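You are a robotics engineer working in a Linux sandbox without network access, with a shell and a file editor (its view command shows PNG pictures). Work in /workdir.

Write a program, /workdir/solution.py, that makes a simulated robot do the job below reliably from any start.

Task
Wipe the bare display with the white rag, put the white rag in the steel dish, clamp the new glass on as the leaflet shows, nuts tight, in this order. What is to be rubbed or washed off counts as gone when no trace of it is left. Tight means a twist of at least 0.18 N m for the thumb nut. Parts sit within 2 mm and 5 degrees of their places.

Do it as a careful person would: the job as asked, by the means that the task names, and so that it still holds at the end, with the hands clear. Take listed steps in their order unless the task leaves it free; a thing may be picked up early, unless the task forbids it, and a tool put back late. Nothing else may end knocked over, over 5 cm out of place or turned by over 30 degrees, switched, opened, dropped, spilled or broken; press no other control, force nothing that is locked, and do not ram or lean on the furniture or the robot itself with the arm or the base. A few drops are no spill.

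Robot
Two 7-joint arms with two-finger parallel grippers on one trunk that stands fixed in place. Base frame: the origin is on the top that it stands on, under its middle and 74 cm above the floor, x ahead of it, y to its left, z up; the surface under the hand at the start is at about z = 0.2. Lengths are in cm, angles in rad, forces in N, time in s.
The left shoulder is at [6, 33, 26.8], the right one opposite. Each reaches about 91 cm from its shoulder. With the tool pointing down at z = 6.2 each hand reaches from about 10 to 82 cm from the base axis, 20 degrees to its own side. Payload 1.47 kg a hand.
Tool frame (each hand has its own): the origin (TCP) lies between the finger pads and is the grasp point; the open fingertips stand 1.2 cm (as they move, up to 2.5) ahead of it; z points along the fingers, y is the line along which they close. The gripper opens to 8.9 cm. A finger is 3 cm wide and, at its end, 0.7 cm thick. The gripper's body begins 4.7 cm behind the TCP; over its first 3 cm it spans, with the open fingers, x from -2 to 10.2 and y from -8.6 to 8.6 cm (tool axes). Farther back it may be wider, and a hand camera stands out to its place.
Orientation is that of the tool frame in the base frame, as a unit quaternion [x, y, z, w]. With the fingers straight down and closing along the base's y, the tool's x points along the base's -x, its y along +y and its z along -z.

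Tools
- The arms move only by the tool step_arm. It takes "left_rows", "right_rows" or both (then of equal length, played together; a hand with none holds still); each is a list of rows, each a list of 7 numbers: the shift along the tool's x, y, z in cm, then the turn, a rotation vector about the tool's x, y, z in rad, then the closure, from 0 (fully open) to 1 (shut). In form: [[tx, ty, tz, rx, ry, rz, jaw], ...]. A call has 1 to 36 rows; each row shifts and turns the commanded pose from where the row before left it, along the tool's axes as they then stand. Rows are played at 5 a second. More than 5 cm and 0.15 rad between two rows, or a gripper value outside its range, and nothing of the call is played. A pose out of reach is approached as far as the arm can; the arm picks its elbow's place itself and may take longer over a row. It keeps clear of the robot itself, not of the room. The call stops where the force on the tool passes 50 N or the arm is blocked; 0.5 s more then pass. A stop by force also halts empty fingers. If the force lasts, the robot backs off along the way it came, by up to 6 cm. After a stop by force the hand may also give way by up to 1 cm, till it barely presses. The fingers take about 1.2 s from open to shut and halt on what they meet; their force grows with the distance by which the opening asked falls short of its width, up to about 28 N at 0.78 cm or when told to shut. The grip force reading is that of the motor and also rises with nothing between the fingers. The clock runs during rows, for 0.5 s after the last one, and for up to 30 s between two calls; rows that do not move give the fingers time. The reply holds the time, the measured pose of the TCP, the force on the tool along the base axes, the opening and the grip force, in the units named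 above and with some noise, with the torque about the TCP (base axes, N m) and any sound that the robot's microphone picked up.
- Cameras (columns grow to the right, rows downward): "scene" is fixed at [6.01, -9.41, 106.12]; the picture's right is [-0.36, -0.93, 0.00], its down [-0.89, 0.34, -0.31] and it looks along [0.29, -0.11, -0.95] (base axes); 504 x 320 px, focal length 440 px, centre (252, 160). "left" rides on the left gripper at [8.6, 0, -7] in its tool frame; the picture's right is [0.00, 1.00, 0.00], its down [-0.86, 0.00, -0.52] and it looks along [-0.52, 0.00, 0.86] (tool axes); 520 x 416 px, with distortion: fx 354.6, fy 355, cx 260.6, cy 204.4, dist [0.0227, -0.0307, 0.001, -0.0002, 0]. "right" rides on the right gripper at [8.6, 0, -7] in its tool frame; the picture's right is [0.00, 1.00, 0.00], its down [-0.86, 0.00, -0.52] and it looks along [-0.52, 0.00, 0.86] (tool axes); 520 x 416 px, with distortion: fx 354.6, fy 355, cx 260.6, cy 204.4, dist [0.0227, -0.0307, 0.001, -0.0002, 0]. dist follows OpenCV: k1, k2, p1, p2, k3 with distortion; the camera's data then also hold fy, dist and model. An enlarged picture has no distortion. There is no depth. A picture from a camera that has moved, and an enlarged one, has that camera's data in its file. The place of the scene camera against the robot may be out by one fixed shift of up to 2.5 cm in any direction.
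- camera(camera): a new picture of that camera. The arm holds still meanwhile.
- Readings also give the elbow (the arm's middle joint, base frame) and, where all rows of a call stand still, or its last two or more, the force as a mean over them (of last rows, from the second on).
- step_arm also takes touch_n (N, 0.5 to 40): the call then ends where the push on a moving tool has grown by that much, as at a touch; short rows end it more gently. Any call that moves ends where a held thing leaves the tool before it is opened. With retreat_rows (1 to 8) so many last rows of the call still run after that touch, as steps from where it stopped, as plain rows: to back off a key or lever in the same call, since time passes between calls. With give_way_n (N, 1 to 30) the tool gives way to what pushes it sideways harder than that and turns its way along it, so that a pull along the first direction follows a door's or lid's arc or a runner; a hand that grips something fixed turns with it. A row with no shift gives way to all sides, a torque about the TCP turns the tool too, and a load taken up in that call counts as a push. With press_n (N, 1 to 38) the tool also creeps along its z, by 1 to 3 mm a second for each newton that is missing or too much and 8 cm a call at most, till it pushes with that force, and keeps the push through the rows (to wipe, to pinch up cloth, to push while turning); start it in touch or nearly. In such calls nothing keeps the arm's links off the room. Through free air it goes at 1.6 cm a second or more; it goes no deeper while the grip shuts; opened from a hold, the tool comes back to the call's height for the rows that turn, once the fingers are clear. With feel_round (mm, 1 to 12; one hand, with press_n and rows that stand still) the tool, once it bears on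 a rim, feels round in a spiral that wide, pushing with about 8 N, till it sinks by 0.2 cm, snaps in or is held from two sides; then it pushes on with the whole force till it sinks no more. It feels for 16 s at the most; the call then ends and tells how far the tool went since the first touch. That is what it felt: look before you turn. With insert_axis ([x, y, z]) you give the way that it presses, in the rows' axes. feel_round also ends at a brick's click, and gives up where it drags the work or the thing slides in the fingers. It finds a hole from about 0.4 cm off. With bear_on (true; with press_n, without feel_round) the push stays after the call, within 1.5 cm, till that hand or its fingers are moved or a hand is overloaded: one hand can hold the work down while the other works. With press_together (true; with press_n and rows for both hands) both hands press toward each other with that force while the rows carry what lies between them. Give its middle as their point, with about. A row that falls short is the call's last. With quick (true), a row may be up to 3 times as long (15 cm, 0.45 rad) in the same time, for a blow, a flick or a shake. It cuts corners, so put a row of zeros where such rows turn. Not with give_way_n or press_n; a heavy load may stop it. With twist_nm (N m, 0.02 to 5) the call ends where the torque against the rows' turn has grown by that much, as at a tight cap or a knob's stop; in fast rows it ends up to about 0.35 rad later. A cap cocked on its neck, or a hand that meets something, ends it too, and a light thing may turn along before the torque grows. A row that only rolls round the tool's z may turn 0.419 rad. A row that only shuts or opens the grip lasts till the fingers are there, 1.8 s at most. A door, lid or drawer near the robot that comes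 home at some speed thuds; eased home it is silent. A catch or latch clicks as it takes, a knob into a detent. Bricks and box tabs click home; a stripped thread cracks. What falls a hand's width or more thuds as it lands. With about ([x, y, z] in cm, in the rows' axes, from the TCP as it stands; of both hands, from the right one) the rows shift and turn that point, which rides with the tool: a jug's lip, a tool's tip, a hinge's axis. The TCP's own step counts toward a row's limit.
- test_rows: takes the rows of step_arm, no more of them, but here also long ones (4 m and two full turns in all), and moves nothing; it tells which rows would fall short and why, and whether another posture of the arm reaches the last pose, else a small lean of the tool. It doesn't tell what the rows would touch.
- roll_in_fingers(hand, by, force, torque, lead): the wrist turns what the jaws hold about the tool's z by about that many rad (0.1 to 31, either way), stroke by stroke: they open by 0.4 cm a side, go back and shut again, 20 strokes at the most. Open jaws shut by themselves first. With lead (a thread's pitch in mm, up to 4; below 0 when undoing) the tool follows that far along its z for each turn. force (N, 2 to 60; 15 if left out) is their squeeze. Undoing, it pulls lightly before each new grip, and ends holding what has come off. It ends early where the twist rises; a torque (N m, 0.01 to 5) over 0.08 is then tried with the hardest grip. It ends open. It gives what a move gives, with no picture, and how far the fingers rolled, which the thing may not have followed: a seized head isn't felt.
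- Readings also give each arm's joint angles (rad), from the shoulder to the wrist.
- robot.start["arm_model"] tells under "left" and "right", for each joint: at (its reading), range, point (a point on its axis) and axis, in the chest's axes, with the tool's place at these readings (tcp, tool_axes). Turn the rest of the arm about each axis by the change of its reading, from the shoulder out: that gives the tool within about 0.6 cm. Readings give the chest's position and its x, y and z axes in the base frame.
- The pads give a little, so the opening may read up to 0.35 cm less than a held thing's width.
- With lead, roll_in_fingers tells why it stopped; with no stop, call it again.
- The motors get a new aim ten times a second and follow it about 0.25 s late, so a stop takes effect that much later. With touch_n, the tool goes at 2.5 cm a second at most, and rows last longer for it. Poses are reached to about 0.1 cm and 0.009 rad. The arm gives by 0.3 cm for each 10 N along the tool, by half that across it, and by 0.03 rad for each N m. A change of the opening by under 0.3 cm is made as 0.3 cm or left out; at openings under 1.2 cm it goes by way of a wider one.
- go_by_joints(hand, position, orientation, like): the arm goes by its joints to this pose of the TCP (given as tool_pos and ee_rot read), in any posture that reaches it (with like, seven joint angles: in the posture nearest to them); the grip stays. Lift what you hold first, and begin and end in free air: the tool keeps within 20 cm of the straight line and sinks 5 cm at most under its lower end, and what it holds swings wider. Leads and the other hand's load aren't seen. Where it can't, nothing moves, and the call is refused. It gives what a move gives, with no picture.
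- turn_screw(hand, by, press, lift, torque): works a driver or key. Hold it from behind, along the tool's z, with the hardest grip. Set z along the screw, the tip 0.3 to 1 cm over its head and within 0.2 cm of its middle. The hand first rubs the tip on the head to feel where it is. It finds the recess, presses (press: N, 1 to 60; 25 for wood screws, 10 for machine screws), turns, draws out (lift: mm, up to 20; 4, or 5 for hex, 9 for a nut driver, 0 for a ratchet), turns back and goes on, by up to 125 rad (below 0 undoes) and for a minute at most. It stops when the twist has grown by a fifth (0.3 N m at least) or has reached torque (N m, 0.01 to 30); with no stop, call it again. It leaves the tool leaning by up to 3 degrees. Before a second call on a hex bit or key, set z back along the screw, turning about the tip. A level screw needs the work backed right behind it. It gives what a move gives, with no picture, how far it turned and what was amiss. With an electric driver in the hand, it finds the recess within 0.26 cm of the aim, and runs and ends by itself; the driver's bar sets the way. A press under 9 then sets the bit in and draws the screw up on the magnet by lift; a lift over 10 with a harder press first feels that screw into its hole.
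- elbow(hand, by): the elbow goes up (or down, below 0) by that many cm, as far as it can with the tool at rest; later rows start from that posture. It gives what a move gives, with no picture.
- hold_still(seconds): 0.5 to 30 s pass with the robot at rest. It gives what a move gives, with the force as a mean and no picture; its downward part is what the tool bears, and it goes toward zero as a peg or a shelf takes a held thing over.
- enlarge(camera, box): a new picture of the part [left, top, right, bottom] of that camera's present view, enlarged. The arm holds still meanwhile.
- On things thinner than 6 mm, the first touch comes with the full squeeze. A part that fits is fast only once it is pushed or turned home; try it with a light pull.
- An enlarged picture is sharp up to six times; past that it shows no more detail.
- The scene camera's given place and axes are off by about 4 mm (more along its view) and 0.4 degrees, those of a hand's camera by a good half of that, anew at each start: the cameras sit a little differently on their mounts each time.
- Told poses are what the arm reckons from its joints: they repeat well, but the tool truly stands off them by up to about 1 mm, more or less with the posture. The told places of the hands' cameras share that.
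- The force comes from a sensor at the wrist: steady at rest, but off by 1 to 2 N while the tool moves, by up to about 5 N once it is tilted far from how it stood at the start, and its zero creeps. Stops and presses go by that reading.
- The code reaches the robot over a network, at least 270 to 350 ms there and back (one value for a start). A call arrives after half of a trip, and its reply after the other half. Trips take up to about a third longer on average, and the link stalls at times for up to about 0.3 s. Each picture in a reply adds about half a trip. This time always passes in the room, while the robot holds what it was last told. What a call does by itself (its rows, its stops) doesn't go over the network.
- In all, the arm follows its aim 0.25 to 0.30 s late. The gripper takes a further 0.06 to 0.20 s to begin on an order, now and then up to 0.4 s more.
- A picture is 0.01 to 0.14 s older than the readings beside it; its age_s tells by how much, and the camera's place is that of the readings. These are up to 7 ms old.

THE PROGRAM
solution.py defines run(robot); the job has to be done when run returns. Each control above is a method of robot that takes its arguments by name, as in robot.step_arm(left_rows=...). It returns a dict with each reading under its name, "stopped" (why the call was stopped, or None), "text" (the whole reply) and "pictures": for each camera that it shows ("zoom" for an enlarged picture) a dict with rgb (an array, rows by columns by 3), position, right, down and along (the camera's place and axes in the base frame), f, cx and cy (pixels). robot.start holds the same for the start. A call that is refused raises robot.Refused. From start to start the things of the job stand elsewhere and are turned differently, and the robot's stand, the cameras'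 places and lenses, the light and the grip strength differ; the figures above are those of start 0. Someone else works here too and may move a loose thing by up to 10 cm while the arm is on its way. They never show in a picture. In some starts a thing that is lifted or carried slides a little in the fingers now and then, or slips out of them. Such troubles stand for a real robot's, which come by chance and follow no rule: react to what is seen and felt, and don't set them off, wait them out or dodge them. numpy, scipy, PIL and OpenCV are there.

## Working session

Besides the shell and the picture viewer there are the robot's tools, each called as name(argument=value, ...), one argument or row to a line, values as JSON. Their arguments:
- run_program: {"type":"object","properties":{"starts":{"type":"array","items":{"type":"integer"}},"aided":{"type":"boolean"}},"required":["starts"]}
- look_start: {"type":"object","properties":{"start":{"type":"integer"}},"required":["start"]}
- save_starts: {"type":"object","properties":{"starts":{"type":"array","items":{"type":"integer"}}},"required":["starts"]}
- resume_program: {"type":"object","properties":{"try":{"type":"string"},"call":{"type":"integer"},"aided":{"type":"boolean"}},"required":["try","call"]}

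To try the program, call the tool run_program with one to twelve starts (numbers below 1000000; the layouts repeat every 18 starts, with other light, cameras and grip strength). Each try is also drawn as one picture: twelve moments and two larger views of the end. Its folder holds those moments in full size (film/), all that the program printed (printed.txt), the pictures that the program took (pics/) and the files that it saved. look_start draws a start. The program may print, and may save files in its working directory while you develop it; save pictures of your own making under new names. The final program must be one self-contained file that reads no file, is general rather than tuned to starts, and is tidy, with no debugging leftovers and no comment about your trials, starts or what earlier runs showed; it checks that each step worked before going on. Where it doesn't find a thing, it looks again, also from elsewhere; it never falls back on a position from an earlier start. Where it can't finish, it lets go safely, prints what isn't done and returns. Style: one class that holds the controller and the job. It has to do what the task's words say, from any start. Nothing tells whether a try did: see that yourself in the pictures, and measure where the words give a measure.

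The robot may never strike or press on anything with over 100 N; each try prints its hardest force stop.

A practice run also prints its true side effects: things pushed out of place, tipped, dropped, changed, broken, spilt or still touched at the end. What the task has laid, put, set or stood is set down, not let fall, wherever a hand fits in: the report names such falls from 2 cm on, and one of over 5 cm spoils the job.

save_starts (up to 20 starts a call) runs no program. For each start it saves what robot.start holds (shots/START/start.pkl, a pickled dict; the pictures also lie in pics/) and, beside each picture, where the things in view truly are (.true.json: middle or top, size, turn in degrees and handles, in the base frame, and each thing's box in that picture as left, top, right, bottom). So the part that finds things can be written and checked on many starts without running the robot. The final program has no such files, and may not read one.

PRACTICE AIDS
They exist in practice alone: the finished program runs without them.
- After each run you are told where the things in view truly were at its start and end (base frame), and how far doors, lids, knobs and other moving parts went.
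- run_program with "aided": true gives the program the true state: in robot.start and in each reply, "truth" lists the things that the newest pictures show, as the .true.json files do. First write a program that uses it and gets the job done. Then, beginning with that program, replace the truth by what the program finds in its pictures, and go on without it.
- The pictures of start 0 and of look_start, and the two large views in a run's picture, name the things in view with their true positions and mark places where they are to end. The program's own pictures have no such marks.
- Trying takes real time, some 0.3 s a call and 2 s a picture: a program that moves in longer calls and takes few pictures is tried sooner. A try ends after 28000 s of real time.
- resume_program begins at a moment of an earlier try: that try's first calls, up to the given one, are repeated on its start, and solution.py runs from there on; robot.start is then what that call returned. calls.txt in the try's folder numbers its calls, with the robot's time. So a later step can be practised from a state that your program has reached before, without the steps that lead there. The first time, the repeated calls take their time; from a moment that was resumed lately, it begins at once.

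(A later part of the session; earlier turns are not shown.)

View /workdir/dev/m.png

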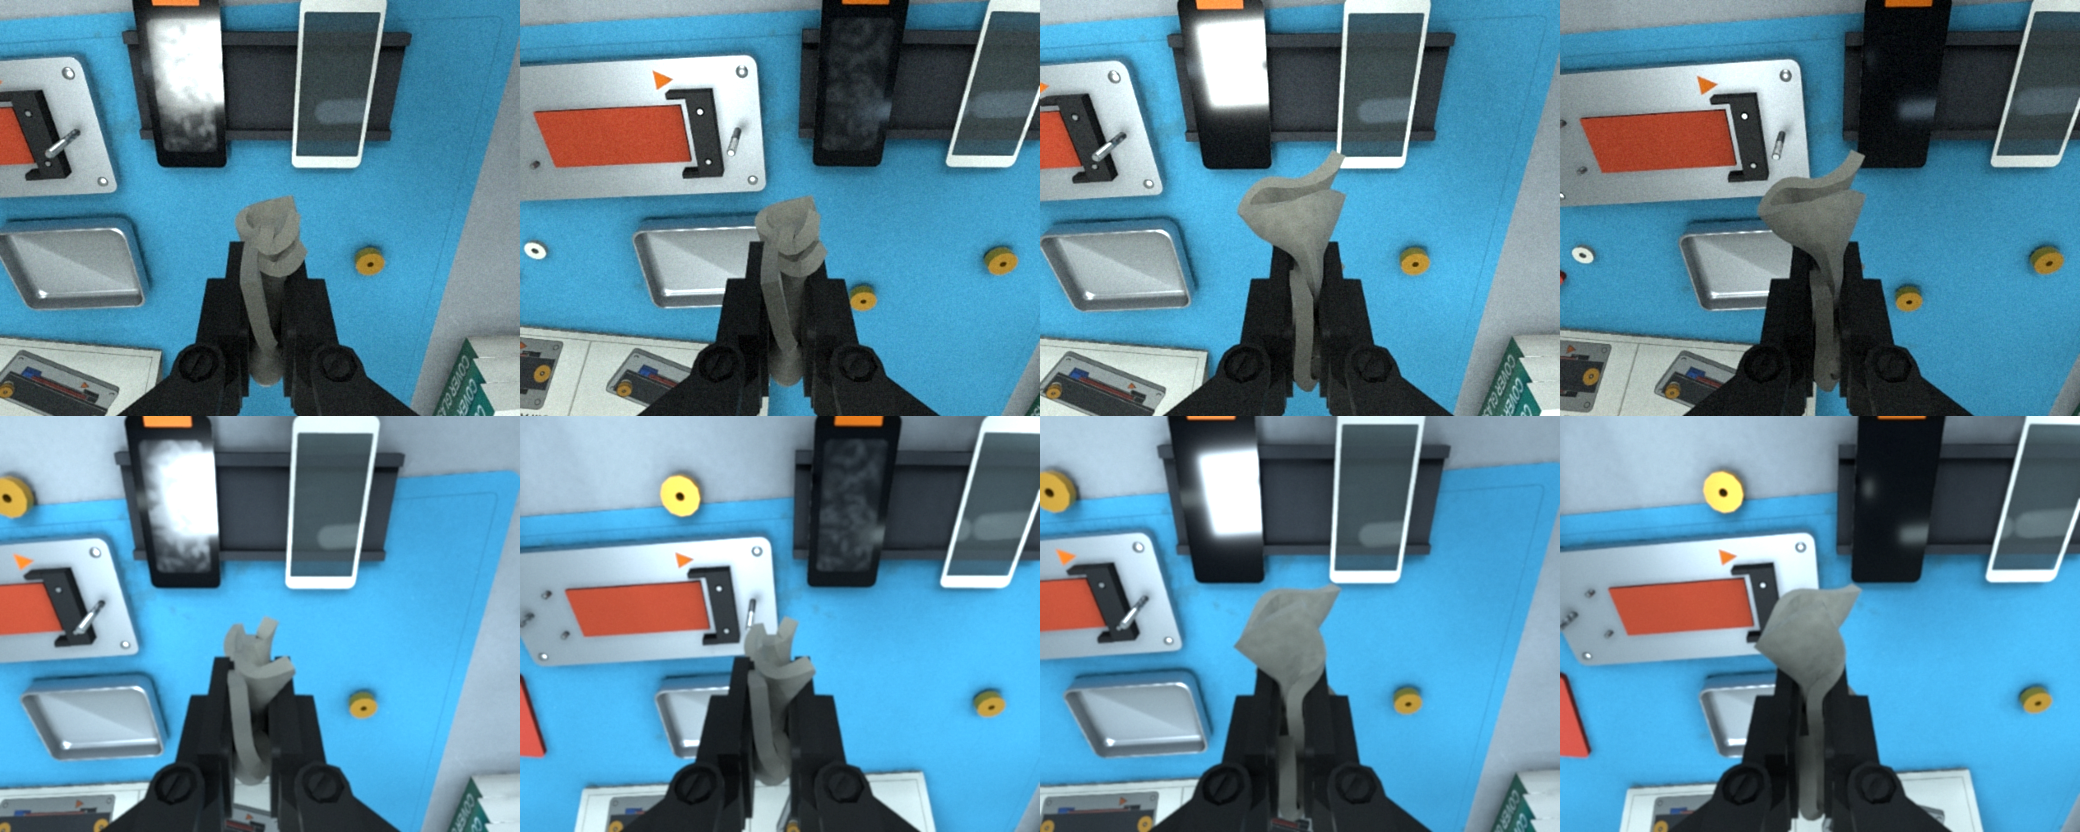

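```bash
cd /workdir; cat runs/040_start504/pics/058_right.json; sed -n 1,200p src/d_vision.py; cat dev/harness.py
```

```text
{"position": [19.23, -0.54, 28.02], "right": [0.0469, 0.9989, 0.0019], "down": [0.8561, -0.0411, 0.5152], "along": [0.5147, -0.0225, -0.8571], "f": 354.6, "cx": 260.6, "cy": 204.4, "fy": 355.0, "dist": [0.0227, -0.0307, 0.001, -0.0002, 0], "model": "radial", "age_s": 0.045}
    # ------------------------------------------------------------------ looking

    def look(self, hand):
        """A picture from the hand's camera."""
        view = Record(hand=hand, tool=self.tool(hand), opening=self.width(hand))
        picture = self.robot.camera(camera=hand)["pictures"][hand]
        axes = np.transpose([picture["right"], picture["down"], picture["along"]])
        view.told = frame(picture["position"], Rotation.from_matrix(axes).as_rotvec())
        view.focal = np.array([picture["f"], picture.get("fy", picture["f"])])
        view.centre = np.array([picture["cx"], picture["cy"]]) - 0.5
        view.lens = np.array(picture.get("dist", np.zeros(5)), float)
        view.rgb = np.asarray(picture["rgb"], np.float32)
        view.arms = {side: self.chain(side, self.joints(side))[:2] for side in HANDS}
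        return self.develop(view)

    def develop(self, view):
        """Work out what a view needs before things are looked for in it."""
        view.camera = mounted(view, self.mount[view.hand])
        view.smooth = cv2.GaussianBlur(view.rgb, (0, 0), 0.7)
        view.free = np.ones(view.rgb.shape[:2], np.float32)
        load = self.load[view.hand]
        if load is None or load.kind.soft:      # a rigid load is itself what is looked at, and nothing hides it
            self.hide_robot(view)
            if self.leaflet is not None:
                hide(view, apply(self.leaflet, [(x * LEAFLET.width / 2, z / np.tan(LEAFLET.slope) + y, z)
                                                for x in np.linspace(-1.03, 1.03, 9) for y in (0, 6)
                                                for z in np.linspace(0, LEAFLET.height, 6)]))
        cast = colour_cast(view.rgb)
        view.cast = self.cast[view.hand] = self.cast[view.hand] if cast is None else cast
        view.colours = colour_maps(view)
        if load is not None and load.kind.soft:
            self.hide_rag(view)
        return view

    @staticmethod
    def hide_robot(view):
        """Take the hand's own fingers, the mast, the columns and the other arm out of a view."""
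        side, tip = view.opening / 2 - 0.25, fingertip(view.opening) + 0.25
        for sign in (-1, 1):
            hide(view, apply(view.tool, [(x, sign * (side + y), z) for x in (-1.8, 1.8) for y, z in
                                         ((0, tip), (1.3, tip), (0, -5), (5, -5), (2.6, tip - 4))]))
        cube = np.array(np.meshgrid(*[(-1, 1)] * 3)).reshape(3, -1).T
        hide(view, [(x, y, z) for x, y in disc(9.0, x=-2, sides=12) for z in range(0, 30, 3)])
        for hand, (tool, points) in view.arms.items():
            hide(view, [(*(points[0, :2] + corner), z) for corner in disc(2 * COLUMN_RADIUS - 1, sides=12)
                        for z in (0, 2)])
            if hand != view.hand:
                hide(view, apply(tool, cube * (7, 9, 9) + (4, 0, -6)))
                for a, b in ((3, 5), (5, 6)):
                    hide(view, np.r_[points[a] + 5 * cube, points[b] + 5 * cube])

    @staticmethod
    def hide_rag(view):
        """Take the held rag out of a view: the room about the fingertips, and all cloth that joins onto them."""
        hide(view, apply(view.tool, [(x, y, z) for x in (-3, 4) for y in (-1.6, 1.6) for z in (-3, 3.6)]))
        cloth = cv2.morphologyEx((view.colours["cloth"] > 0.5).astype(np.uint8), cv2.MORPH_OPEN, np.ones((9, 9)))
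        labels = cv2.connectedComponents(cloth)[1].astype(np.float32)
        fold = project(view, apply(view.tool, [(x, y, 2.6) for x in (0, 1, 2) for y in (-0.5, 0, 0.5)]))
        rag = np.isin(labels, sample(labels, np.round(fold))) & (cloth > 0)
        view.free[cv2.dilate(rag.astype(np.uint8), np.ones((21, 21))) > 0] = 0.0

    def look_from(self, x, y, z, heading, centred=False):
        """A picture from above a place, with whichever arm gets there, an empty one first; None if none does.

        The camera is on the side of heading, or nearly. If centred, the place is in the picture's middle.
        """
        for turn in (0.0, 0.8, -0.8, 1.6, -1.6):
            pose = pointing_down(x, y, z, heading + turn) @ frame((centred * (z / 2 - 5.1), 0, 0))
            for arm in sorted(ARMS, key=lambda arm: (self.load[arm[0]] is not None, (arm[0] == "left") != (y > -10))):
                load = self.load[arm[0]]
                if load is not None and arm[1] != self.style(arm[0]):
                    continue
                if self.room_at(arm, pose, self.width(arm[0]), load) > 0.5:
                    self.park("left" if arm[0] == "right" else "right")
                    if self.travel(arm, pose):
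                        if load is None and self.width(arm[0]) < 6:
                            self.grip(arm[0], FULL_OPENING)
                        return self.look(arm[0])
        return None

    # ------------------------------------------------------------------ finding things

    def survey(self):
        """Look over the bench and note where the leaflet, the mat and the things of the job are."""
        views = [view for view in (self.look_from(*place, np.pi / 2) for place in LOOKOUTS) if view]
        if not views:
            raise RuntimeError("the bench could not be looked over")
        foot = [("grey", [slab(LEAFLET.width, 2.0) + (0, 1)])]
        score, pose = matches(views, foot, MAT, np.radians(np.arange(-125, -54, 2.0)), (36, -70, 66, 20), 0.25, 1)[0]
        self.leaflet = at_height(pose, 0.0) if score > 0.3 else None
        self.overview = [self.develop(view) for view in views]
        kinds = (BED, DISH, RAG, DISPLAY, GLASS, GUIDE, PAD, PLATE, WASHER, WASHER, NUT, NUT)
        self.things = [Record(number=number, kind=kind, pose=None, origin=None, upset=False, examined=False,
                              searches=0, failed=[], misses=0) for number, kind in enumerate(kinds)]
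        for thing in self.things:
            self.note(thing, sightings(self.overview, thing.kind, most=1 + len(self.taken_places(thing))))
        for thing in self.things:
            if thing.pose is None:
                self.search(thing)
            if thing.kind is BED:
                self.bounds = thing.pose[:2, 3] + (STOCK.from_jig, -WALL_FROM_JIG)
        display, glass = (self.all_of(kind)[0].pose for kind in (DISPLAY, GLASS))
        self.rest = level(*(display[:3, 3] + glass[:3, 3]) / 2, heading_of(display) + np.pi / 2)

    def all_of(self, kind):
        return [thing for thing in self.things if thing.kind.name == kind.name]

    def taken_places(self, thing):
        """The poses of the things that it could be taken for: its twin, and in the open all of its colour."""
        return [other.pose for other in self.things if other is not thing and other.pose is not None
                and other.kind.patches[0][0] == thing.kind.patches[0][0]
                and (other.kind.name == thing.kind.name or not thing.upset)]

    def note(self, thing, found):
        """Take the best of these sightings as a thing's place, if it is good enough; returns whether it is."""
        found = [seen for seen in found if seen.seen > 0.4 and seen.score + seen.support > seen.kind.sure
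                 and all(apart(seen.pose, pose) > 1.5 for pose in self.taken_places(thing))]
        if found:
            best = max(found, key=lambda seen: seen.score + seen.support)
            turn = 0.0 if thing.pose is None else wrap(heading_of(thing.pose) - heading_of(best.pose))
            period = best.kind.period
            thing.pose = best.pose @ level(0, 0, 0, round(turn / period) * period if period else turn)
            thing.kind, thing.upset = best.kind, False
        return bool(found)

    def search(self, thing):
        """Look for a thing about its last place, then all over the bench, the nearer parts first."""
        places, tried = list(LOOKOUTS + MORE_LOOKOUTS), self.taken_places(thing)
        thing.searches += 1
        if thing.pose is not None:
            if self.examine(thing, thing.pose):
                return
            x, y = thing.pose[:2, 3]
            places = [(x, y, 24.0)] + sorted(places, key=lambda place: np.hypot(place[0] - x, place[1] - y))
        views = (self.look_from(*place, heading) for place in places for heading in (np.pi / 2, -np.pi / 2))
        for view in filter(None, views):
            for seen in sightings([view], thing.kind, most=3):
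                if seen.score > 0.45 and seen.seen > 0.3 and all(apart(seen.pose, pose) > 4 for pose in tried):
                    tried.append(seen.pose)
                    if len(tried) < 12 and self.examine(thing, seen.pose):
                        return
        raise RuntimeError(f"the {thing.kind.name} was not found")

    def examine(self, thing, place, again=True):
        """Look at a place from two sides; if the thing is about, note how it lies. Returns whether it is."""
        kind, views = thing.kind, []
        heading = heading_of(place) + 0.8 * (thing.searches - 1)
        for _ in range(2):
            view = self.look_from(*place[:2, 3], 11.0 + 0.45 * kind.size[0], heading, centred=True)
            if view is not None:
                views.append(view)
                heading = heading_of(view.tool) + np.pi
        if not views:
            return False
        if kind.soft or not thing.upset:
            return self.note(thing, sightings(views, kind, place, 11.0, 1 + len(self.taken_places(thing))))
        guesses = rough_poses(views, kind, place, self.taken_places(thing))
        if again and guesses and apart(guesses[0], place) > 3.5 and self.examine(thing, guesses[0], again=False):
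            return True
        found = [seen for pose in guesses for seen in tumbled(views, kind, pose) if seen.support > kind.borne]
        thing.examined = self.note(thing, found)
        return thing.examined

    def confirm(self, thing, view):
        """Whether a view shows a thing close to its last place, which is then noted afresh."""
        kind = thing.kind
        if kind.soft:
            return self.note(thing, sightings([view], kind, thing.pose, 1.0))
        last = thing.pose if thing.examined else self.lying(thing)
        again = refound(view, kind, last)
        if thing.examined:
            return again.support > kind.borne and apart(again.pose, last) < 0.4
        seen = sightings([view], kind, last, 1.0, any_turn=False)[0]
        sure = seen.score + seen.support > kind.sure
        if again.support > max(0.8, seen.support + 0.05 if sure else 0):
            seen, again.score = again, 1.0
        return self.note(thing, [seen])

    def still_there(self, thing, view):
        """Whether a thing lies as it last did. If the view doesn't show it there, it is sought."""
        kind, before = thing.kind, self.lying(thing)
        if not self.confirm(thing, view):
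            thing.upset = True
            self.search(thing)
        change = inverse(before) @ self.lying(thing)
        return (thing.kind is kind and np.hypot(*change[:2, 3]) < (0.5 if thing.examined else 1.0)
                and abs(change[2, 3]) < 0.3 and np.linalg.norm(turn_of(change)) < 0.2)

    def measure_jig(self, arm):
        """Look at the jig's bed from both ends: this gives its place and how the camera sits on the hand."""
        hand, bed = arm[0], self.all_of(BED)[0]
        views = []
        for turn in (0.0, np.pi):
            for back, z in ((0.0, HOVER), (9.0, 17.0)):
                pose = at_height(flat(bed.pose), z) @ pointing_down(0, 0, 0, turn) @ frame((back, 0, 0))
                if self.room_at(arm, pose, self.width(hand)) > 0:
                    self.go(arm, pose)
                    views.append(self.look(hand))
        if len(views) < 3:
import sys,pickle,time,os; sys.path.insert(0,os.path.dirname(os.path.abspath(__file__)))
from job import *
import job as J
np.set_printoptions(precision=2,suppress=True,linewidth=200)
NAMES={'rag':'white rag','dish':'steel dish','end guide':'end guide','display':'bare display','glass':'cover glass','pad':'silicone pad','pressure plate':'pressure plate','washer':'nylon washer','nut':'thumb nut'}
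def P(T): return '(%.2f %.2f %.2f %.1f° t%.1f)'%(*T[:3,3],np.degrees(heading_of(T)),np.degrees(tilt_of(T)))
class Dev(Job):
    count=0; tag='v'; skip=(); first=0; last=99; after=False; drops={}
    def __init__(s,robot):
        s.rng=np.random.default_rng(int(sum(np.asarray(p['rgb']).sum() for p in robot.start.get('pictures',{}).values()))); s.truth={}; s.t0=time.time(); s.seen=[]
        super().__init__(robot); s.note(robot.start)
    def note_truth(s,r):
        s.seen=r.get('truth') or []
        for t in s.seen:
            c=t.get('centre') or t.get('top'); s.truth[(t['name'],)+tuple(np.round(np.array(c[:2])/4))]=t
    def true(s,kind,pose):
        c=[t for t in s.seen if t['name']==NAMES.get(kind.name) and 'centre' in t]
        if not c: return ''
        t=min(c,key=lambda t:np.hypot(*(np.array(t['centre'][:2])-pose[:2,3])))
        return 'TRUE %s %s y%s t%s'%(t['centre'][:2],t.get('foot_top_z'),t.get('yaw'),t.get('tilt'))
    def say(s,*a): print('[%6.1f|%5.0f]'%(s.state['time'],time.time()-s.t0),*a)
    def call(s,control,**a):
        try: r=super().call(control,**a)
        except s.robot.Refused as e:
            s.say('   REFUSED',control,str(e)[:200],{k:np.round(v,2).tolist() for k,v in a.items() if k in('position','like')}); raise
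        except RuntimeError:
            s.say('   LOST in',control,s.state['stopped'],[s.state[h+'_tool_pos'] for h in HANDS],[s.width(h) for h in HANDS]); raise
        if control=='go_by_joints':
            d=np.abs(s.joints(a['hand'])-a['like']).max()
            if d>0.25: s.say('   posture off',d.round(2),np.array(a['like']),s.joints(a['hand']))
        if control=='roll_in_fingers': s.say('   roll',a['hand'],a['by'],r.get('fingers rolled'),r.get('strokes'),r['stopped'],P(s.tool(a['hand'])))
        elif r['stopped'] and not('touch_n' in a and 'as much as was asked' in r['stopped']): s.say('   STOPPED',control,r['stopped'][:200])
        if 'feel_round' in a: s.say('   FELT',{k:v for k,v in r.items() if not k.startswith(('left','right','chest','text','pict','time','stopped','truth'))})
        return r
    def look(s,hand):
        v=super().look(hand); s.count+=1
        d={k:getattr(v,k) for k in('hand','tool','opening','told','focal','centre','lens','arms')}
        d.update(rgb=v.rgb.astype(np.uint8),truth=list(s.truth.values()),now=s.seen,time=s.state['time'],mount=s.mount[hand],leaflet=s.leaflet,jig=s.jig.get(hand),aim=s.aim[hand],cast=v.cast)
        d['load']=None if s.load[hand] is None else (s.load[hand].kind.name,s.load[hand].in_hand)
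        pickle.dump(d,open(f'v{s.count:03d}_{s.tag}_{sys._getframe(1).f_code.co_name}.pkl','wb'))
        return v
    def persist(s,step,*a):
        k=[x.kind.name.split()[-1] for x in a if hasattr(x,'kind')]
        s.tag=k[0] if k else step.__name__.split('_')[-1]
        s.nstep=getattr(s,'nstep',-1)+1
        if s.nstep<s.first or s.nstep>s.last or step.__name__ in s.skip or (k and k[0] in s.skip): return True
        pickle.dump({n:getattr(s,n) for n in('things','jig','mount','cast','leaflet','mat','rest','smear','aim','opening','links','chest','state')}|{'state':{n:v for n,v in s.state.items() if n not in('pictures','text','truth')}},open(f'state{s.nstep:02d}.st','wb'))
        if s.after:
            s.after=False; h=max(HANDS,key=lambda h:apart(s.tool(h),level(*PARKING[h,s.style(h)]))); a[0].pose=at_height(flat(s.tool(h)),MAT); a[0].upset=True
        s.say('==',step.__name__,*k,'#%d'%s.nstep); s.t1=s.state['time']+100*(step.__name__=='wipe_display'); s.late=0; ok=super().persist(step,*a)
        if s.drops and not ok and s.nstep>2 and step.__name__ not in('recover','park'):
            print('Not done',step.__name__,*k); s.lenient=True; s.t1=s.state['time']; super().persist(s.recover); return True
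        if step.__name__=='measure_jig': h=a[0][0]; s.say('  jig',P(s.jig[h]),s.mount[h][:3,3],np.degrees(turn_of(s.mount[h])))
        if step.__name__=='survey': s.say('  leaflet',s.leaflet is not None and P(s.leaflet))
        return ok
    def note(s,thing,found=None):
        if found is None: return s.note_truth(thing)
        ok=super().note(thing,found); found=sorted(found,key=lambda x:-x.score-x.support); who=sys._getframe(1).f_code.co_name
        s.say('  '+who,s.count,thing.kind.name,ok,P(thing.pose) if thing.pose is not None else None,' '.join('%.2f+%.2f/%.2f'%(x.score,x.support,x.seen) for x in found[:3]),[round(x.area) for x in found if hasattr(x,'area')] or '',s.true(thing.kind,thing.pose) if who!='survey' and thing.pose is not None else '')
        return ok
    def confirm(s,thing,view):
        ok=super().confirm(thing,view)
        if thing.examined: f=FITS[-1]; s.say('  verify',s.count,ok,P(f.pose),'%.2f/%.2f'%(f.support,f.seen))
        return ok
    def search(s,thing):
        if s.drops and s.state['time']-s.t1>s.cap: raise RuntimeError('time')
        return super().search(thing)
    lenient=False
    def fetch(s,*a):
        if s.drops and s.state['time']-s.t1>s.cap: raise RuntimeError('time')
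        return super().fetch(*a)
    cap=450
    def take(s,thing,plan):
        s.say('  take',plan.arm,P(plan.pose),'open %.1f merit %.2f'%(plan.opening,plan.merit),'off %.1f'%-plan.in_hand[0,3],'FEEL'*int(plan.feel),'RELAY'*plan.relay); super().take(thing,plan)
        if not thing.kind.soft and s.rng.random()<s.drops.get(thing.kind.name.split()[-1],0) and not getattr(thing,'dropped',0):
            thing.dropped=1; h=plan.arm[0]; share=s.rng.choice([0,0,.3,.6,1.0]); p=s.tool(h).copy(); j=s.jig[h]
            p[:2,3]+=share*((j[:2,3]+s.rng.normal(0,2,2) if not thing.kind.soft else s.all_of(DISPLAY)[0].pose[:2,3])-p[:2,3])
            if share: s.travel(plan.arm,p)
            else: s.slide(h,lifted(s.aim[h],-s.rng.uniform(0,3)))
            s.say('  DROP',share,P(s.tool(h))); QUIET.append(1)
            jaw=max(0,1-(thing.kind.size[1]*(not thing.kind.soft)+0.8+2*thing.kind.soft)/8.89); was=1-s.opening[h]/8.89
            way=j[:3,3]-s.tool(h)[:3,3]; way[2]=0; way=(way/np.linalg.norm(way))@s.tool(h)[:3,:3]*(s.rng.uniform(0.5,3) if 0<share<1 else 0)
            rows=[[*map(float,way),0,0,0,float(np.clip(x,0,1))] for x in (was,jaw,jaw,jaw)]
            s.robot.step_arm(**{h+'_rows':rows}); s.call('hold_still',seconds=0.6) if 0 else None
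            s.state.update(s.robot.hold_still(seconds=0.6)); s.aim[h]=s.tool(h); s.slide(h,s.aim[h])
    def go(s,arm,pose):
        h=arm[0]; t=s.load[h]
        if t is not None and t.kind.soft and 'rag' in s.drops:
            if not hasattr(s,'when'): s.when=[int(s.rng.choice([0,0,1,2,3,4])),int(s.rng.integers(8,14))]; s.gone=0
            s.gone+=1
            if s.gone-1 in s.when:
                s.rise(h); a=s.tool(h); share=s.rng.choice([0,0,.2,.5,.8,1.0]); p=a.copy(); p[:3,3]+=share*(pose[:3,3]-a[:3,3])
                if share: s.travel(arm,p)
                s.say('  DROP',s.gone-1,share,P(s.tool(h))); QUIET.append(1); s.t1+=200
                s.robot.step_arm(**{h+'_rows':[[0,0,0,0,0,0,0.35]]*5})
                s.state.update(s.robot.hold_still(seconds=0.6)); s.aim[h]=s.tool(h); s.slide(h,s.aim[h])
        return super().go(arm,pose)
    def grip(s,hand,o):
        w=super().grip(hand,o)
        if w>o+0.15 or sys._getframe(1).f_code.co_name=='take': s.say('  grip',w,s.state[hand+'_grasp_force'],P(s.tool(hand)),s.state[hand+'_wrist_force'])
        return w
    def lower(s,hand,z,*a,**k):
        t=super().lower(hand,z,*a,**k); L=s.load[hand]
        if t or L: s.say('  lower to %.2f'%z,'touch' if t else 'free','%.2f'%s.tool(hand)[2,3],'part %.2f'%(s.tool(hand)@L.in_hand)[2,3] if L else '')
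        return t
    def check_hold(s,hand):
        L=s.load[hand]; before=L.in_hand
        try: return super().check_hold(hand)
        finally:
            f=HELD[-1]; s.say('  hold',s.count,P(inverse(before)@inverse(s.tool(hand))@f.raw),'%.2f/%.2f'%(f.support,f.seen),'at',P(f.raw),s.true(L.kind,f.raw))
    def sits_at(s,thing,hand,goal):
        ok=super().sits_at(thing,hand,goal); f=FITS[-1]
        s.say('  sits',s.count,ok,P(inverse(goal)@f.pose),'%.2f/%.2f'%(f.support,f.seen),s.true(thing.kind,goal)); return ok or s.lenient or bool(set(s.skip)&set('display glass pad plate washer'.split()))
    def inspect_face(s,d):
        arm,face=super().inspect_face(d); np.save(f'face{s.count:03d}.npy',face)
        if s.smear is not None: s.faces=getattr(s,'faces',[])+[face]; s.say('  smear %.3f %.3f'%(smear_left(s.smear,face),smear_left(s.smear,np.min(s.faces,0))))
        return arm,face
    def set_upright(s,t,plan):
        s.say('  RIGHT',plan.arm,'goal',P(plan.goal),np.round(s.posture(*plan.arm,plan.goal@inverse(plan.in_hand)),2)); super().set_upright(t,plan); s.t1+=40
    def plan_pull(s,t):
        p=super().plan_pull(t); s.say('  PULL',p and (p.arm,P(p.pose),p.shift[:2,3])); s.t1+=20; return p
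    def put_aside(s,arm,goals=None):
        t=s.load[arm[0]]; super().put_aside(arm,goals); s.say('  aside',P(t.pose))
QUIET=[];SEEN=[];HELD=[];FITS=[]
def _wrap():
    a,b,c=J.sightings,J.held_pose,J.fit
    def sightings(*x,**k): r=a(*x,**k); SEEN.extend(r); SEEN.sort(key=lambda s:-s.score-s.support); return r
    def held_pose(*x,**k): r=b(*x,**k); r.raw=r.pose; HELD.append(r); return r
    def fit(*x,**k): r=c(*x,**k); FITS[:]=[r]; return r
    J.sightings,J.held_pose,J.fit=sightings,held_pose,fit
class Spy:
    def __init__(s,r): s.r=r; s.job=None
    def __getattr__(s,n):
        a=getattr(s.r,n)
        if n in('camera','enlarge'):
            def f(**k):
                r=a(**k); s.job.note(r); return r
            return f
        return a
class Tee:
    def __init__(s): s.f=open('log.txt','w',buffering=1); s.o=sys.stdout; s.on=False
    def write(s,t):
        s.f.write(t)
        if t.startswith(('Not done','The job')) or (t.startswith('Mishap') and not QUIET): s.o.write(t+'\n')
    def flush(s): pass
def make(robot,cls=Dev):
    sys.stdout=Tee(); _wrap()
    sp=Spy(robot); j=cls(sp); sp.job=j; return j
def load(f):
    d=pickle.load(open(f,'rb')); d['rgb']=d['rgb'].astype(np.float32); return Record(**d)
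```

```bash
cd /workdir; ls runs/*/face*.npy | wc -l; ls runs/*/face*.npy | sed 's/.face.*//' | uniq -c | tail -70; ls dev
```

```text
376
      7 runs/022_start108
      7 runs/022_start109
      7 runs/022_start111
      4 runs/022_start112
      7 runs/022_start115
      7 runs/022_start117
      7 runs/022_start118
      7 runs/022_start119
      7 runs/022_start121
      7 runs/022_start122
      7 runs/022_start124
      7 runs/022_start125
      4 runs/024_start128
      4 runs/024_start131
      4 runs/024_start132
      4 runs/024_start133
      4 runs/024_start134
      4 runs/024_start138
      4 runs/024_start141
      4 runs/024_start142
      4 runs/024_start145
      4 runs/024_start151
      4 runs/024_start159
      4 runs/024_start177
      7 runs/027_start400
      4 runs/027_start401
      4 runs/027_start402
      4 runs/027_start403
      4 runs/027_start404
      4 runs/027_start405
      4 runs/027_start406
      4 runs/027_start407
      4 runs/027_start408
      4 runs/027_start409
      4 runs/027_start410
      4 runs/027_start411
      7 runs/035_start432
      3 runs/035_start433
      4 runs/035_start435
      4 runs/035_start436
      4 runs/035_start437
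      1 runs/035_start440
      4 runs/035_start441
      4 runs/035_start442
      8 runs/035_start443
      7 runs/036_start444
      7 runs/036_start445
     10 runs/036_start446
      4 runs/036_start447
      7 runs/036_start448
      8 runs/036_start449
      6 runs/036_start450
      7 runs/036_start452
      8 runs/036_start453
      6 runs/036_start454
      7 runs/036_start455
      6 runs/037_start450
      7 runs/037_start451
      7 runs/037_start453
      8 runs/037_start456
      6 runs/037_start457
      7 runs/037_start458
      6 runs/037_start459
      4 runs/037_start460
      7 runs/037_start461
      7 runs/037_start462
      8 runs/037_start463
      7 runs/037_start464
__pycache__
a.txt
b.txt
base.py
build.sh
cal0.npy
cs.py
e1.py
e2.py
e3.py
e4.py
e5.py
e6.py
e7.py
e8.py
ed.py
exp_mech.py
h0.pk
h1.pk
h1.py
harness.py
j1.py
j2.py
j3.py
j4.py
job.py
job_old.py
kin.py
lg.sh
m.png
m1.py
m10.py
m11.py
m12.py
m13.py
m14.py
m15.py
m16.py
m17.py
m18.py
m19.py
m2.png
m2.py
m3.py
m4.py
m5.py
m6.py
m7.py
m8.py
m9.py
mont.py
nuts.pkl
off.py
p1.py
p2.py
p3.py
p4.py
p5.py
p6.py
p7.py
resume.py
show.py
sm.py
src_v1
src_v2
src_v3
src_v4
st.sh
t1.py
t2.py
t3.py
tk.py
v1.py
v10.py
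v11.py
v2.py
v3.py
v4.py
v5.py
v6.py
v7.py
v8.py
v9.py
vis.py
w1.py
w2.py
w3.py
w4.py
w5.py
w6.py
w7.py
x1.py
```

```bash
cd /workdir; cat src/a_head.py; sed -n 1,330p src/b_sight.py
```

```text
"""Wipe a phone display, put the rag away and clamp a new cover glass onto the display.

Lengths are in cm and angles in rad. Poses are 4 x 4 matrices in the base frame. A part's own
frame lies in the middle of its underside, x along its length. The jig's frame lies in the
middle of its red bed, x toward the fixed black guide.
"""
import itertools
import re
from types import SimpleNamespace as Record

import cv2
import numpy as np
from scipy.ndimage import distance_transform_edt
from scipy.spatial.transform import Rotation

HANDS = ("left", "right")

# The robot. An arm is "upright" (wrist nearer to the shoulder than the tool, long reach) or
# "folded" (wrist beyond the tool), which lets it work close to its own column.
ARMS = (("right", "folded"), ("left", "upright"), ("right", "upright"))
FULL_OPENING = 8.89
COLUMN_RADIUS = 7.5
# How much thicker a finger is at a height over its tip, and points on the hand's body in the tool's frame.
FINGER_BACK = ((0, 0), (0.2, 0.7), (0.4, 1.4), (0.65, 2.1), (0.9, 3), (2, 4.5), (3.4, 7))
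HAND_BODY = ([(x, y, -4.7) for x in (4, 6, 8, 10.2) for y in (-2, 0, 2)] + [(-2, y, -4.7) for y in range(-8, 9, 2)]
             + [(-4, y, z) for y in (-3, 0, 3) for z in range(-20, -7, 2)])
RIGHTING = Record(start=0.15, swing=1.37)   # a toppled thing is taken with this slant and turned by this much at most
HOVER = 9.8             # height of the TCP at which fingers and load pass over the studs
WALL_FROM_JIG = 62.0    # free room to the right of the jig
STOCK = Record(from_jig=26.0, height=10.0)  # the back of the bench, which the wrist stays over or in front of
NEAREST_BOUNDS = (49.0, -76.0)              # x of the stock and y of the wall until the jig has been seen
PARKING = {ARMS[0]: (14.0, -57.0, 11.0), ARMS[1]: (28.0, 48.0, 22.0), ARMS[2]: (28.0, -56.0, 30.0)}

# The bench.
MAT = 0.2                           # height of the blue mat over the table
MAT_TINT = np.array([-0.70, 0.19])  # its log(red / green) and log(blue / green) in white light
BENCH = (0.0, -86.0, 66.0, 44.0)    # the part of the table that is searched: x, y to x, y
LOOKOUTS = ((34.0, 0.0, 32.0), (34.0, 23.0, 32.0), (35.0, -46.0, 32.0), (35.0, -22.0, 32.0))
MORE_LOOKOUTS = ((30.0, -62.0, 26.0), (44.0, -58.0, 28.0), (22.0, -8.0, 24.0), (42.0, 8.0, 28.0))
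LEVELS = np.arange(MAT, 5.1, 0.8)   # heights at which a thing is sought once it has fallen or been moved
LEAFLET = Record(width=42.0, height=26.7, slope=np.radians(63))

# The jig.
JIG_TOP = 1.4
JIG_MARK = np.array([(x, y, 0.0) for x in (4.2, 4.6, 5.0) for y in (3.8, 4.1, 4.4)])  # its orange triangle
GUIDE_ALONG = 6.515
STUD = Record(along=9.6, tip=5.7, pitch_mm=1.0)
TIGHT_NUT = Record(seat=4.2, torque=0.27, enough=0.23)    # enough: where the fingers slip before the full torque


# ---------------------------------------------------------------------- pictures


def ramp(value, low, high):
    return np.clip((value - low) / (high - low), 0, 1)


def sample(image, pixels):
    """The image's values at these pixels; 0 outside."""
    flat = np.asarray(pixels, np.float32)
    if flat.ndim != 3:
        flat = flat.reshape(-1, 1, 2)
    values = np.concatenate([cv2.remap(image, flat[first:first + 30000], None, cv2.INTER_LINEAR)
                             for first in range(0, len(flat), 30000)])
    return values.reshape(np.shape(pixels)[:-1] + image.shape[2:])


def tints(rgb):
    """log(red / green), log(blue / green) and log(green) of each pixel."""
    red, green, blue = np.log(cv2.GaussianBlur(rgb, (0, 0), 0.8) + 4).transpose(2, 0, 1)
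    return red - green, blue - green, green


def colour_cast(rgb):
    """The camera's tint, judged by the mat; None if too little of the mat shows."""
    red, blue, green = tints(rgb)
    mat = (red < -0.4) & (blue > 0) & (blue < 0.42) & (green > 3.5)
    return np.array([np.median(red[mat]), np.median(blue[mat])]) - MAT_TINT if mat.mean() > 0.15 else None


def colour_maps(view):
    """For each colour by which things are told apart, how much each pixel has of it (0 to 1)."""
    red, blue, green = tints(view.rgb)
    red, blue = red - np.float32(view.cast[0]), blue - np.float32(view.cast[1])
    small = cv2.resize(np.where(view.free > 0, green, np.median(green)), None, fx=0.25, fy=0.25)
    ground = cv2.medianBlur((small * 40).astype(np.uint8), 41).astype(np.float32) / 40
    light = green - cv2.resize(ground, green.shape[::-1])
    span = int(np.clip(2.5 * view.focal[0] / view.camera[2, 3], 15, 70)) | 1
    shade = green - cv2.resize(cv2.morphologyEx(small, cv2.MORPH_CLOSE, np.ones((span, span))), green.shape[::-1])
    grey = ramp(np.hypot(red, blue), 0.5, 0.25)
    azure = ramp(blue + 0.27 * red, 0.08, 0.2)
    return {"red": ramp(red, 0.35, 0.7) * ramp(blue, -0.85, -0.6),
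            "brass": ramp(blue, -0.35, -0.6) * ramp(red, 0.7, 0.55),
            "orange": ramp(red, 0.3, 0.55) * ramp(blue, -0.5, -0.75),
            "blue": azure * ramp(light, -1.6, -1.2),
            "mat": ramp(red, -0.3, -0.55) * (1 - azure),
            "grey": grey * ramp(light, -0.9, -0.5),
            "cloth": grey * ramp(red - blue, 0.04, 0.11) * ramp(light, -0.9, -0.5),
            "white": grey * ramp(light, 0.0, 0.3),
            "dark": grey * ramp(shade, -0.35, -0.75),
            "black": ramp(shade, -0.8, -1.5)}


def hide(view, points):
    """Take what a solid with these corners covers out of the view."""
    ahead = apply(inverse(view.camera), points)[:, 2] > 1.0
    if ahead.sum() > 2:
        pixels = np.clip(project(view, np.asarray(points)[ahead]), -5000, 5000)
        cv2.fillConvexPoly(view.free, cv2.convexHull(pixels.astype(np.int32)), 0.0)


def from_above(views, colour, z, window, cell):
    """A colour's map on the level z, merged from the views. What none of them shows is filled in."""
    x, y = np.meshgrid(np.arange(window[0], window[2], cell), np.arange(window[1], window[3], cell))
    points = np.stack([x, y, np.full_like(x, z)], -1)
    total, weights = np.zeros(x.shape, np.float32), np.zeros(x.shape, np.float32)
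    for view in views:
        pixels = project(view, points)
        distance = np.linalg.norm(points - view.camera[:3, 3], axis=-1)
        weight = (sample(view.free, pixels) > 0.99) * (40 / distance).astype(np.float32) ** 8
        total += weight * sample(view.colours[colour], pixels)
        weights += weight
    nearest = distance_transform_edt(weights == 0, return_distances=False, return_indices=True)
    return (total / np.maximum(weights, 1e-6))[tuple(nearest)]


def stencil(polygons, heading, cell):
    """A filter that gives the mean just inside a shape less the mean just outside it."""
    half = int((max(np.linalg.norm(corners, axis=1).max() for corners in polygons) + 1) / cell)
    fine = np.zeros((4 * (2 * half + 1),) * 2, np.uint8)
    turn = level(0, 0, 0, heading)[:2, :2]
    cv2.fillPoly(fine, [np.round(((corners @ turn.T / cell + half) * 4 + 1.5) * 8).astype(np.int32)
                        for corners in polygons], 1, shift=3)
    bands = []
    for region, start, end in ((fine, 0.04, 0.7), (1 - fine, 0.15, 0.7)):
        depth = cv2.distanceTransform(region, cv2.DIST_L2, 3) * cell / 4
        band = cv2.resize(((depth > start) & (depth < end)).astype(np.float32), None, fx=0.25, fy=0.25,
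                          interpolation=cv2.INTER_AREA)
        bands.append(band / band.sum())
    return bands[0] - bands[1]


def matches(views, patches, z, headings, window, cell, most):
    """The level poses at which coloured shapes match the views best, as (score, pose)."""
    maps = [from_above(views, colour, z, window, cell) for colour, _ in patches]
    best, turns = np.full(maps[0].shape, -1.0, np.float32), np.zeros(maps[0].shape)
    for heading in headings:
        score = sum(cv2.filter2D(value, -1, stencil(polygons, heading, cell), borderType=cv2.BORDER_REPLICATE)
                    for value, (_, polygons) in zip(maps, patches)) / len(patches)
        turns[score > best] = heading
        best = np.maximum(best, score)
    found = []
    for _ in range(most):
        row, column = np.unravel_index(best.argmax(), best.shape)
        found.append((float(best[row, column]),
                      level(window[0] + column * cell, window[1] + row * cell, z, turns[row, column])))
        cv2.circle(best, (int(column), int(row)), int(1.8 / cell), -1.0, -1)
    return found


def visible_edges(view, faces, pose):
    """The points of a thing's edges that the camera sees, their pixels, and the way into the thing from there.

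    Where a side shows, its far edge is the outline and its near edge a crease, which is fainter.
    """
    eye = apply(inverse(pose), view.camera[:3, 3])
    face, other = faces if eye[2] > (faces[0].z + faces[1].z) / 2 else faces[::-1]
    points, normals, wall = face.points.copy(), face.normals, face.z - other.z
    lean = ((eye - points) * normals).sum(1) / np.linalg.norm(eye - points, axis=1)
    side = lean * abs(wall) * pixels_per_cm(view, pose) * face.rim
    crease = side > 2.5
    points[(side > 0) & ~crease, 2] -= wall
    points, normals = np.r_[points, points[crease] - (0, 0, wall)], np.r_[normals, normals[crease]]
    pixels = project(view, apply(pose, points))
    along = project(view, apply(pose, points + np.cross((0, 0, np.copysign(0.01, wall)), normals))) - pixels
    return Record(points=points, pixels=pixels, crease=np.r_[crease | face.faint, np.zeros(crease.sum(), bool)],
                  across=along[:, ::-1] * (1, -1) / np.linalg.norm(along, axis=1, keepdims=True))


def pixels_per_cm(view, pose):
    return view.focal[0] / max(apply(inverse(view.camera), pose[:3, 3])[2], 3.0)


def best_of(views, kind, pose, moves, blur):
    """Of the pose's variants, the one whose edges lie on the most edges of the pictures."""
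    poses, merits = pose @ np.array(moves), 0
    for view in views:
        edges = visible_edges(view, kind.faces, pose)
        sigma = max(1.0, blur * pixels_per_cm(view, pose))
        smooth = cv2.GaussianBlur(view.rgb, (0, 0), sigma)
        scale = sigma * 2.5 / (smooth.mean(2, keepdims=True) + 15) * view.free[..., None]
        right, down = (cv2.Sobel(smooth, -1, dx, 1 - dx, scale=1 / 8) * scale for dx in (1, 0))
        pixels = project(view, edges.points @ poses[:, :3, :3].transpose(0, 2, 1) + poses[:, None, :3, 3])
        step = sample(right, pixels) * edges.across[:, :1] + sample(down, pixels) * edges.across[:, 1:]
        step = np.linalg.norm(step, axis=-1)
        merits += step / (step + 0.4) @ np.where(edges.crease, 0.5, 1.0)
    return poses[merits.argmax()]


def find_edges(view, kind, pose, reach):
    """Look across each model edge for the picture's edge, up to reach cm away."""
    edges = visible_edges(view, kind.faces, pose)
    pixels, across = edges.pixels, edges.across
    reach = max(1.5, reach * pixels_per_cm(view, pose))
    offsets = np.arange(-np.ceil(reach) - 2, np.ceil(reach) + 2.1, 0.5)
    lines = pixels[:, None] + offsets[None, :, None] * across[:, None]
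    aside = across[:, None, ::-1] * (1, -1)
    profile = sum(sample(view.smooth, lines + shift * aside) for shift in (-1.5, 0, 1.5)) / 3
    step = np.linalg.norm((profile[:, 4:] - profile[:, :-4]) @ kind.channels, axis=-1)
    step /= profile.mean((1, 2))[:, None] + 15
    offsets = offsets[2:-2]
    peak = (step[:, 1:-1] >= step[:, :-2]) & (step[:, 1:-1] > step[:, 2:])
    merit = peak * np.sqrt(step[:, 1:-1]) * np.exp(-(offsets[1:-1] / reach) ** 2)
    rows, at = np.arange(len(pixels)), merit.argmax(1) + 1
    before, top, after = (step[rows, at + shift] for shift in (-1, 0, 1))
    edges.offset = offsets[at] + 0.25 * (before - after) / np.minimum(before - 2 * top + after, -1e-6)
    edges.found = pixels + edges.offset[:, None] * across
    edges.seen = sample(view.free, lines).min(1) > 0.99
    edges.weight = edges.seen * (merit.max(1) > 0) * ramp(top, 0.04, 0.25) * np.where(edges.crease, 0.4, 1.0)
    return edges


def misfit(view, pose, edges, camera=None):
    return ((project(view, apply(pose, edges.points), camera) - edges.found) * edges.across).sum(1)


def adjust(errors, weights, values, spread, slack):
    """Robust least squares for values that are expected within spread of zero."""
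    for _ in range(3):
        error = errors(values)
        slopes = np.transpose([(errors(values + 1e-4 * unit) - error) / 1e-4 for unit in np.eye(len(values))])
        weight = weights / (1 + (error / slack) ** 2) ** 2 / slack ** 2 / 4
        values = values - np.linalg.solve(slopes.T * weight @ slopes + np.diag(spread ** -2.0),
                                          slopes.T @ (weight * error) + values / spread ** 2)
    return values


def fit(views, kind, guess, spread, start=None):
    """Refine a thing's pose on the views' edges. spread: how far off the guess may be (x, y, z, turns).

    Returns the pose, the share of its edges in view and the share of those that the pictures bear out.
    """
    def pose_of(values):
        return guess @ frame(values[:3], values[3:])

    offset = np.eye(4) if start is None else inverse(guess) @ start
    values, scale = np.r_[offset[:3, 3], turn_of(offset)], pixels_per_cm(views[0], guess)
    for reach in (0.25, 0.15, 0.08, 0.05):
        edges = [find_edges(view, kind, pose_of(values), reach) for view in views]
        values = adjust(lambda v: np.concatenate([misfit(view, pose_of(v), e) for view, e in zip(views, edges)]),
                        np.concatenate([e.weight for e in edges]), values, np.array(spread),
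                        max(0.7, 0.5 * reach * scale))
    edges = [find_edges(view, kind, pose_of(values), 0.05) for view in views]
    seen = np.concatenate([e.seen[~e.crease] for e in edges])
    borne = np.concatenate([((e.weight > 0.2) & (np.abs(e.offset) < max(1.0, 0.05 * scale)))[~e.crease]
                            for e in edges])
    return Record(kind=kind, pose=pose_of(values), seen=seen.mean(), support=borne.sum() / max(seen.sum(), 1))


def mat_in(views):
    """The corners of the mat, the largest blue patch on the bench."""
    cell = 0.25
    count, labels = cv2.connectedComponents((from_above(views, "mat", MAT, BENCH, cell) > 0.5).astype(np.uint8))
    if count < 2:
        raise RuntimeError("the mat was not found")
    mat = labels == 1 + np.bincount(labels.ravel())[1:].argmax()
    near, right, far, left = (cell * np.percentile(side[side.any(1)].argmax(1), 20)
                              for side in (mat, mat.T, mat[:, ::-1], mat.T[:, ::-1]))
    x0, y0, x1, y1 = np.add(BENCH, (near, right, -far, -left)) - cell / 2
    return np.array([(x0, y0), (x1, y0), (x1, y1), (x0, y1)])


def rags_in(views, window, z):
    """Patches of cloth of the rag's size, folded or spread."""
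    cloth = from_above(views, "cloth", z + 1.3, window, 0.2)
    mask = cv2.morphologyEx((cloth > 0.6).astype(np.uint8), cv2.MORPH_OPEN, np.ones((7, 7)))
    found = []
    for outline in cv2.findContours(mask, cv2.RETR_EXTERNAL, cv2.CHAIN_APPROX_NONE)[0]:
        middle, sides, degrees = cv2.minAreaRect(outline)
        area, (width, length) = cv2.contourArea(outline) * 0.2 ** 2, np.sort(sides) * 0.2
        if 6 < area < 75 and length < 13:
            pose = level(*(np.array(middle) * 0.2 + window[:2]), z, np.radians(degrees + 90 * (sides[1] < sides[0])))
            rim = apply(pose, np.c_[slab(width, length, 0.6), np.full(20, 1.3)])
            found.append(Record(kind=SPREAD_RAG if area > 28 else RAG, pose=pose, support=area / width / length / 3,
                                score=cloth[cv2.fillPoly(0 * mask, [outline], 1) > 0].mean(),
                                seen=max(sample(view.free, project(view, rim)).mean() for view in views)))
    return [patch for patch in found if patch.seen > 0.7]


def sightings(views, kind, near=None, reach=None, most=1, any_turn=True):
    """The likeliest places of a kind of thing, anywhere on the bench or within reach of a pose."""
    window, cell, z = BENCH, 0.2, kind.rests
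    if near is not None:
        half = reach + np.hypot(*kind.size[:2]) / 2 + 1
        window, z = (*(near[:2, 3] - half), *(near[:2, 3] + half)), near[2, 3]
        cell = float(np.clip(half / 90, 0.06, 0.2))
    if kind.soft:
        return rags_in(views, window, z)
    step = 0.5 / max(kind.size)
    if not kind.period:
        headings = [0.0]
    else:
        headings = np.arange(0, kind.period, step) if any_turn else heading_of(near) + np.arange(-3, 4) * step
    found = []
    for score, pose in matches(views, kind.patches, z + kind.size[2], headings, window, cell, most):
        pose = at_height(pose, z)
        view = min(views, key=lambda v: 100 * (1 - find_edges(v, kind, pose, 0.1).seen.mean())
                   + np.linalg.norm(v.camera[:3, 3] - pose[:3, 3]))
        seen = fit([view], kind, pose, (0.3, 0.3, 0.15, 0.02, 0.02, 0.1))
        if score > 0.5 and seen.support < 0.6:
            seen = max(seen, refound(view, kind, pose), key=lambda either: either.support)
        seen.score = score
        found.append(seen)
    return found


def refound(view, kind, last):
    """A thing's pose by its edges alone, close to where it last was; for when glare hides its colour."""
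    shifts = np.arange(-0.72, 0.73, 0.12)
    turns = (-0.03, 0, 0.03) if kind.period else (0,)
    moves = [level(x, y, 0, turn) for x in shifts for y in shifts for turn in turns]
    return fit([view], kind, best_of([view], kind, last, moves, 0.08), (0.3, 0.3, 0.15, 0.02, 0.02, 0.05))


def contrast(views, kind, pose):
    """How much more of its colours a thing shows just inside its edges than just outside."""
    steps, on_edge = [], kind.edgewise is not None and tilt_of(pose) > 1.0
    patches = [(kind.edgewise[0], kind.patches[0][1][:1])] if on_edge else kind.patches
    for view, (colour, polygons) in itertools.product(views, patches):
        edges = visible_edges(view, make_faces(polygons[0], kind.size[2], kind.wall, polygons[1:]), pose)
        inside, outside = (sample(view.colours[colour], edges.pixels + depth * pixels_per_cm(view, pose) * edges.across)
                           for depth in (0.18, -0.35))
        steps.append((inside - outside)[~edges.crease].mean())
    return float(np.mean(steps)) - 0.2 * on_edge


def rough_poses(views, kind, near, taken):
    """Level poses at several heights about a place that match the views best, away from places that are taken."""
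    half = 9 + np.hypot(*kind.size[:2]) / 2
    window, cell = (*(near[:2, 3] - half), *(near[:2, 3] + half)), min(0.2, kind.size[1] / 16)
    headings = np.arange(0, kind.period, 0.7 / kind.size[0]) if kind.period else [0.0]

    def best(patches):
        found = [(score, at_height(pose, z)) for z in LEVELS
                 for score, pose in matches(views, patches, z + kind.size[2], headings, window, cell, 1 + len(taken))
                 if score > 0.2 and all(apart(pose, other) > 2.5 for other in taken)]
        return [pose for _, pose in sorted(found, key=lambda match: 0.02 * apart(match[1], near) - match[0])]

    return best(kind.patches)[:4] + (best([kind.edgewise])[:2] if kind.edgewise else [])


def tumbled(views, kind, guess):
    """Sightings from a rough pose: one that is level, and some that may be aslant or toppled, which count for less."""
    chance, starts = np.random.default_rng(0), [(guess, 0.001, 0.0)]
    spread = np.array([0.4, 0.4, 0.5, 0.16, min(0.16, 1.2 / kind.size[0]), 0.06])
    for fall in ((0, 0, 0), *kind.falls):
        pose = guess @ kind.middle @ frame(turn=fall) @ inverse(kind.middle)
        for scale in (1.0, 1.0, 0.8, 0.6, 0.45, 0.3, 0.2, 0.12):
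            moves = [frame(step[:3], step[3:]) for step in chance.normal(size=(400, 6)) * scale * spread]
            pose = best_of(views, kind, pose, [np.eye(4), *moves], (0.03 + 0.22 * scale) * min(1.0, kind.size[1] / 5))
        starts.append((pose, 0.05, 0.05))
    for start, play, doubt in starts:
        start = max((start, start @ level(0, 0, 0, np.pi)), key=lambda either: contrast(views, kind, either))
        seen = fit(views, kind, start, (0.3, 0.3, 0.3, play, play, 0.05))
        seen.score = contrast(views, kind, seen.pose) - doubt
        if seen.pose[2, 2] > -0.5 or (np.pi, 0, 0) in kind.falls:
            yield seen


def face_of(views, pose):
    """The brightness of the display's face, 20 cells a cm. The darkest view counts, which removes glare."""
    x, y = np.meshgrid(np.arange(-5.2, 5.6, 0.05), np.arange(-2.5, 2.5, 0.05))
    faces = []
    for view in views:
        pixels = project(view, apply(refound(view, DISPLAY, pose).pose, np.stack([x, y, 0 * x + DISPLAY.size[2]], -1)))
        faces.append(np.where(sample(view.free, pixels) > 0.99, sample(view.rgb.mean(2), pixels), 255))
    return np.min([cv2.GaussianBlur(face.astype(np.float32), (0, 0), 3) for face in faces], 0)
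```

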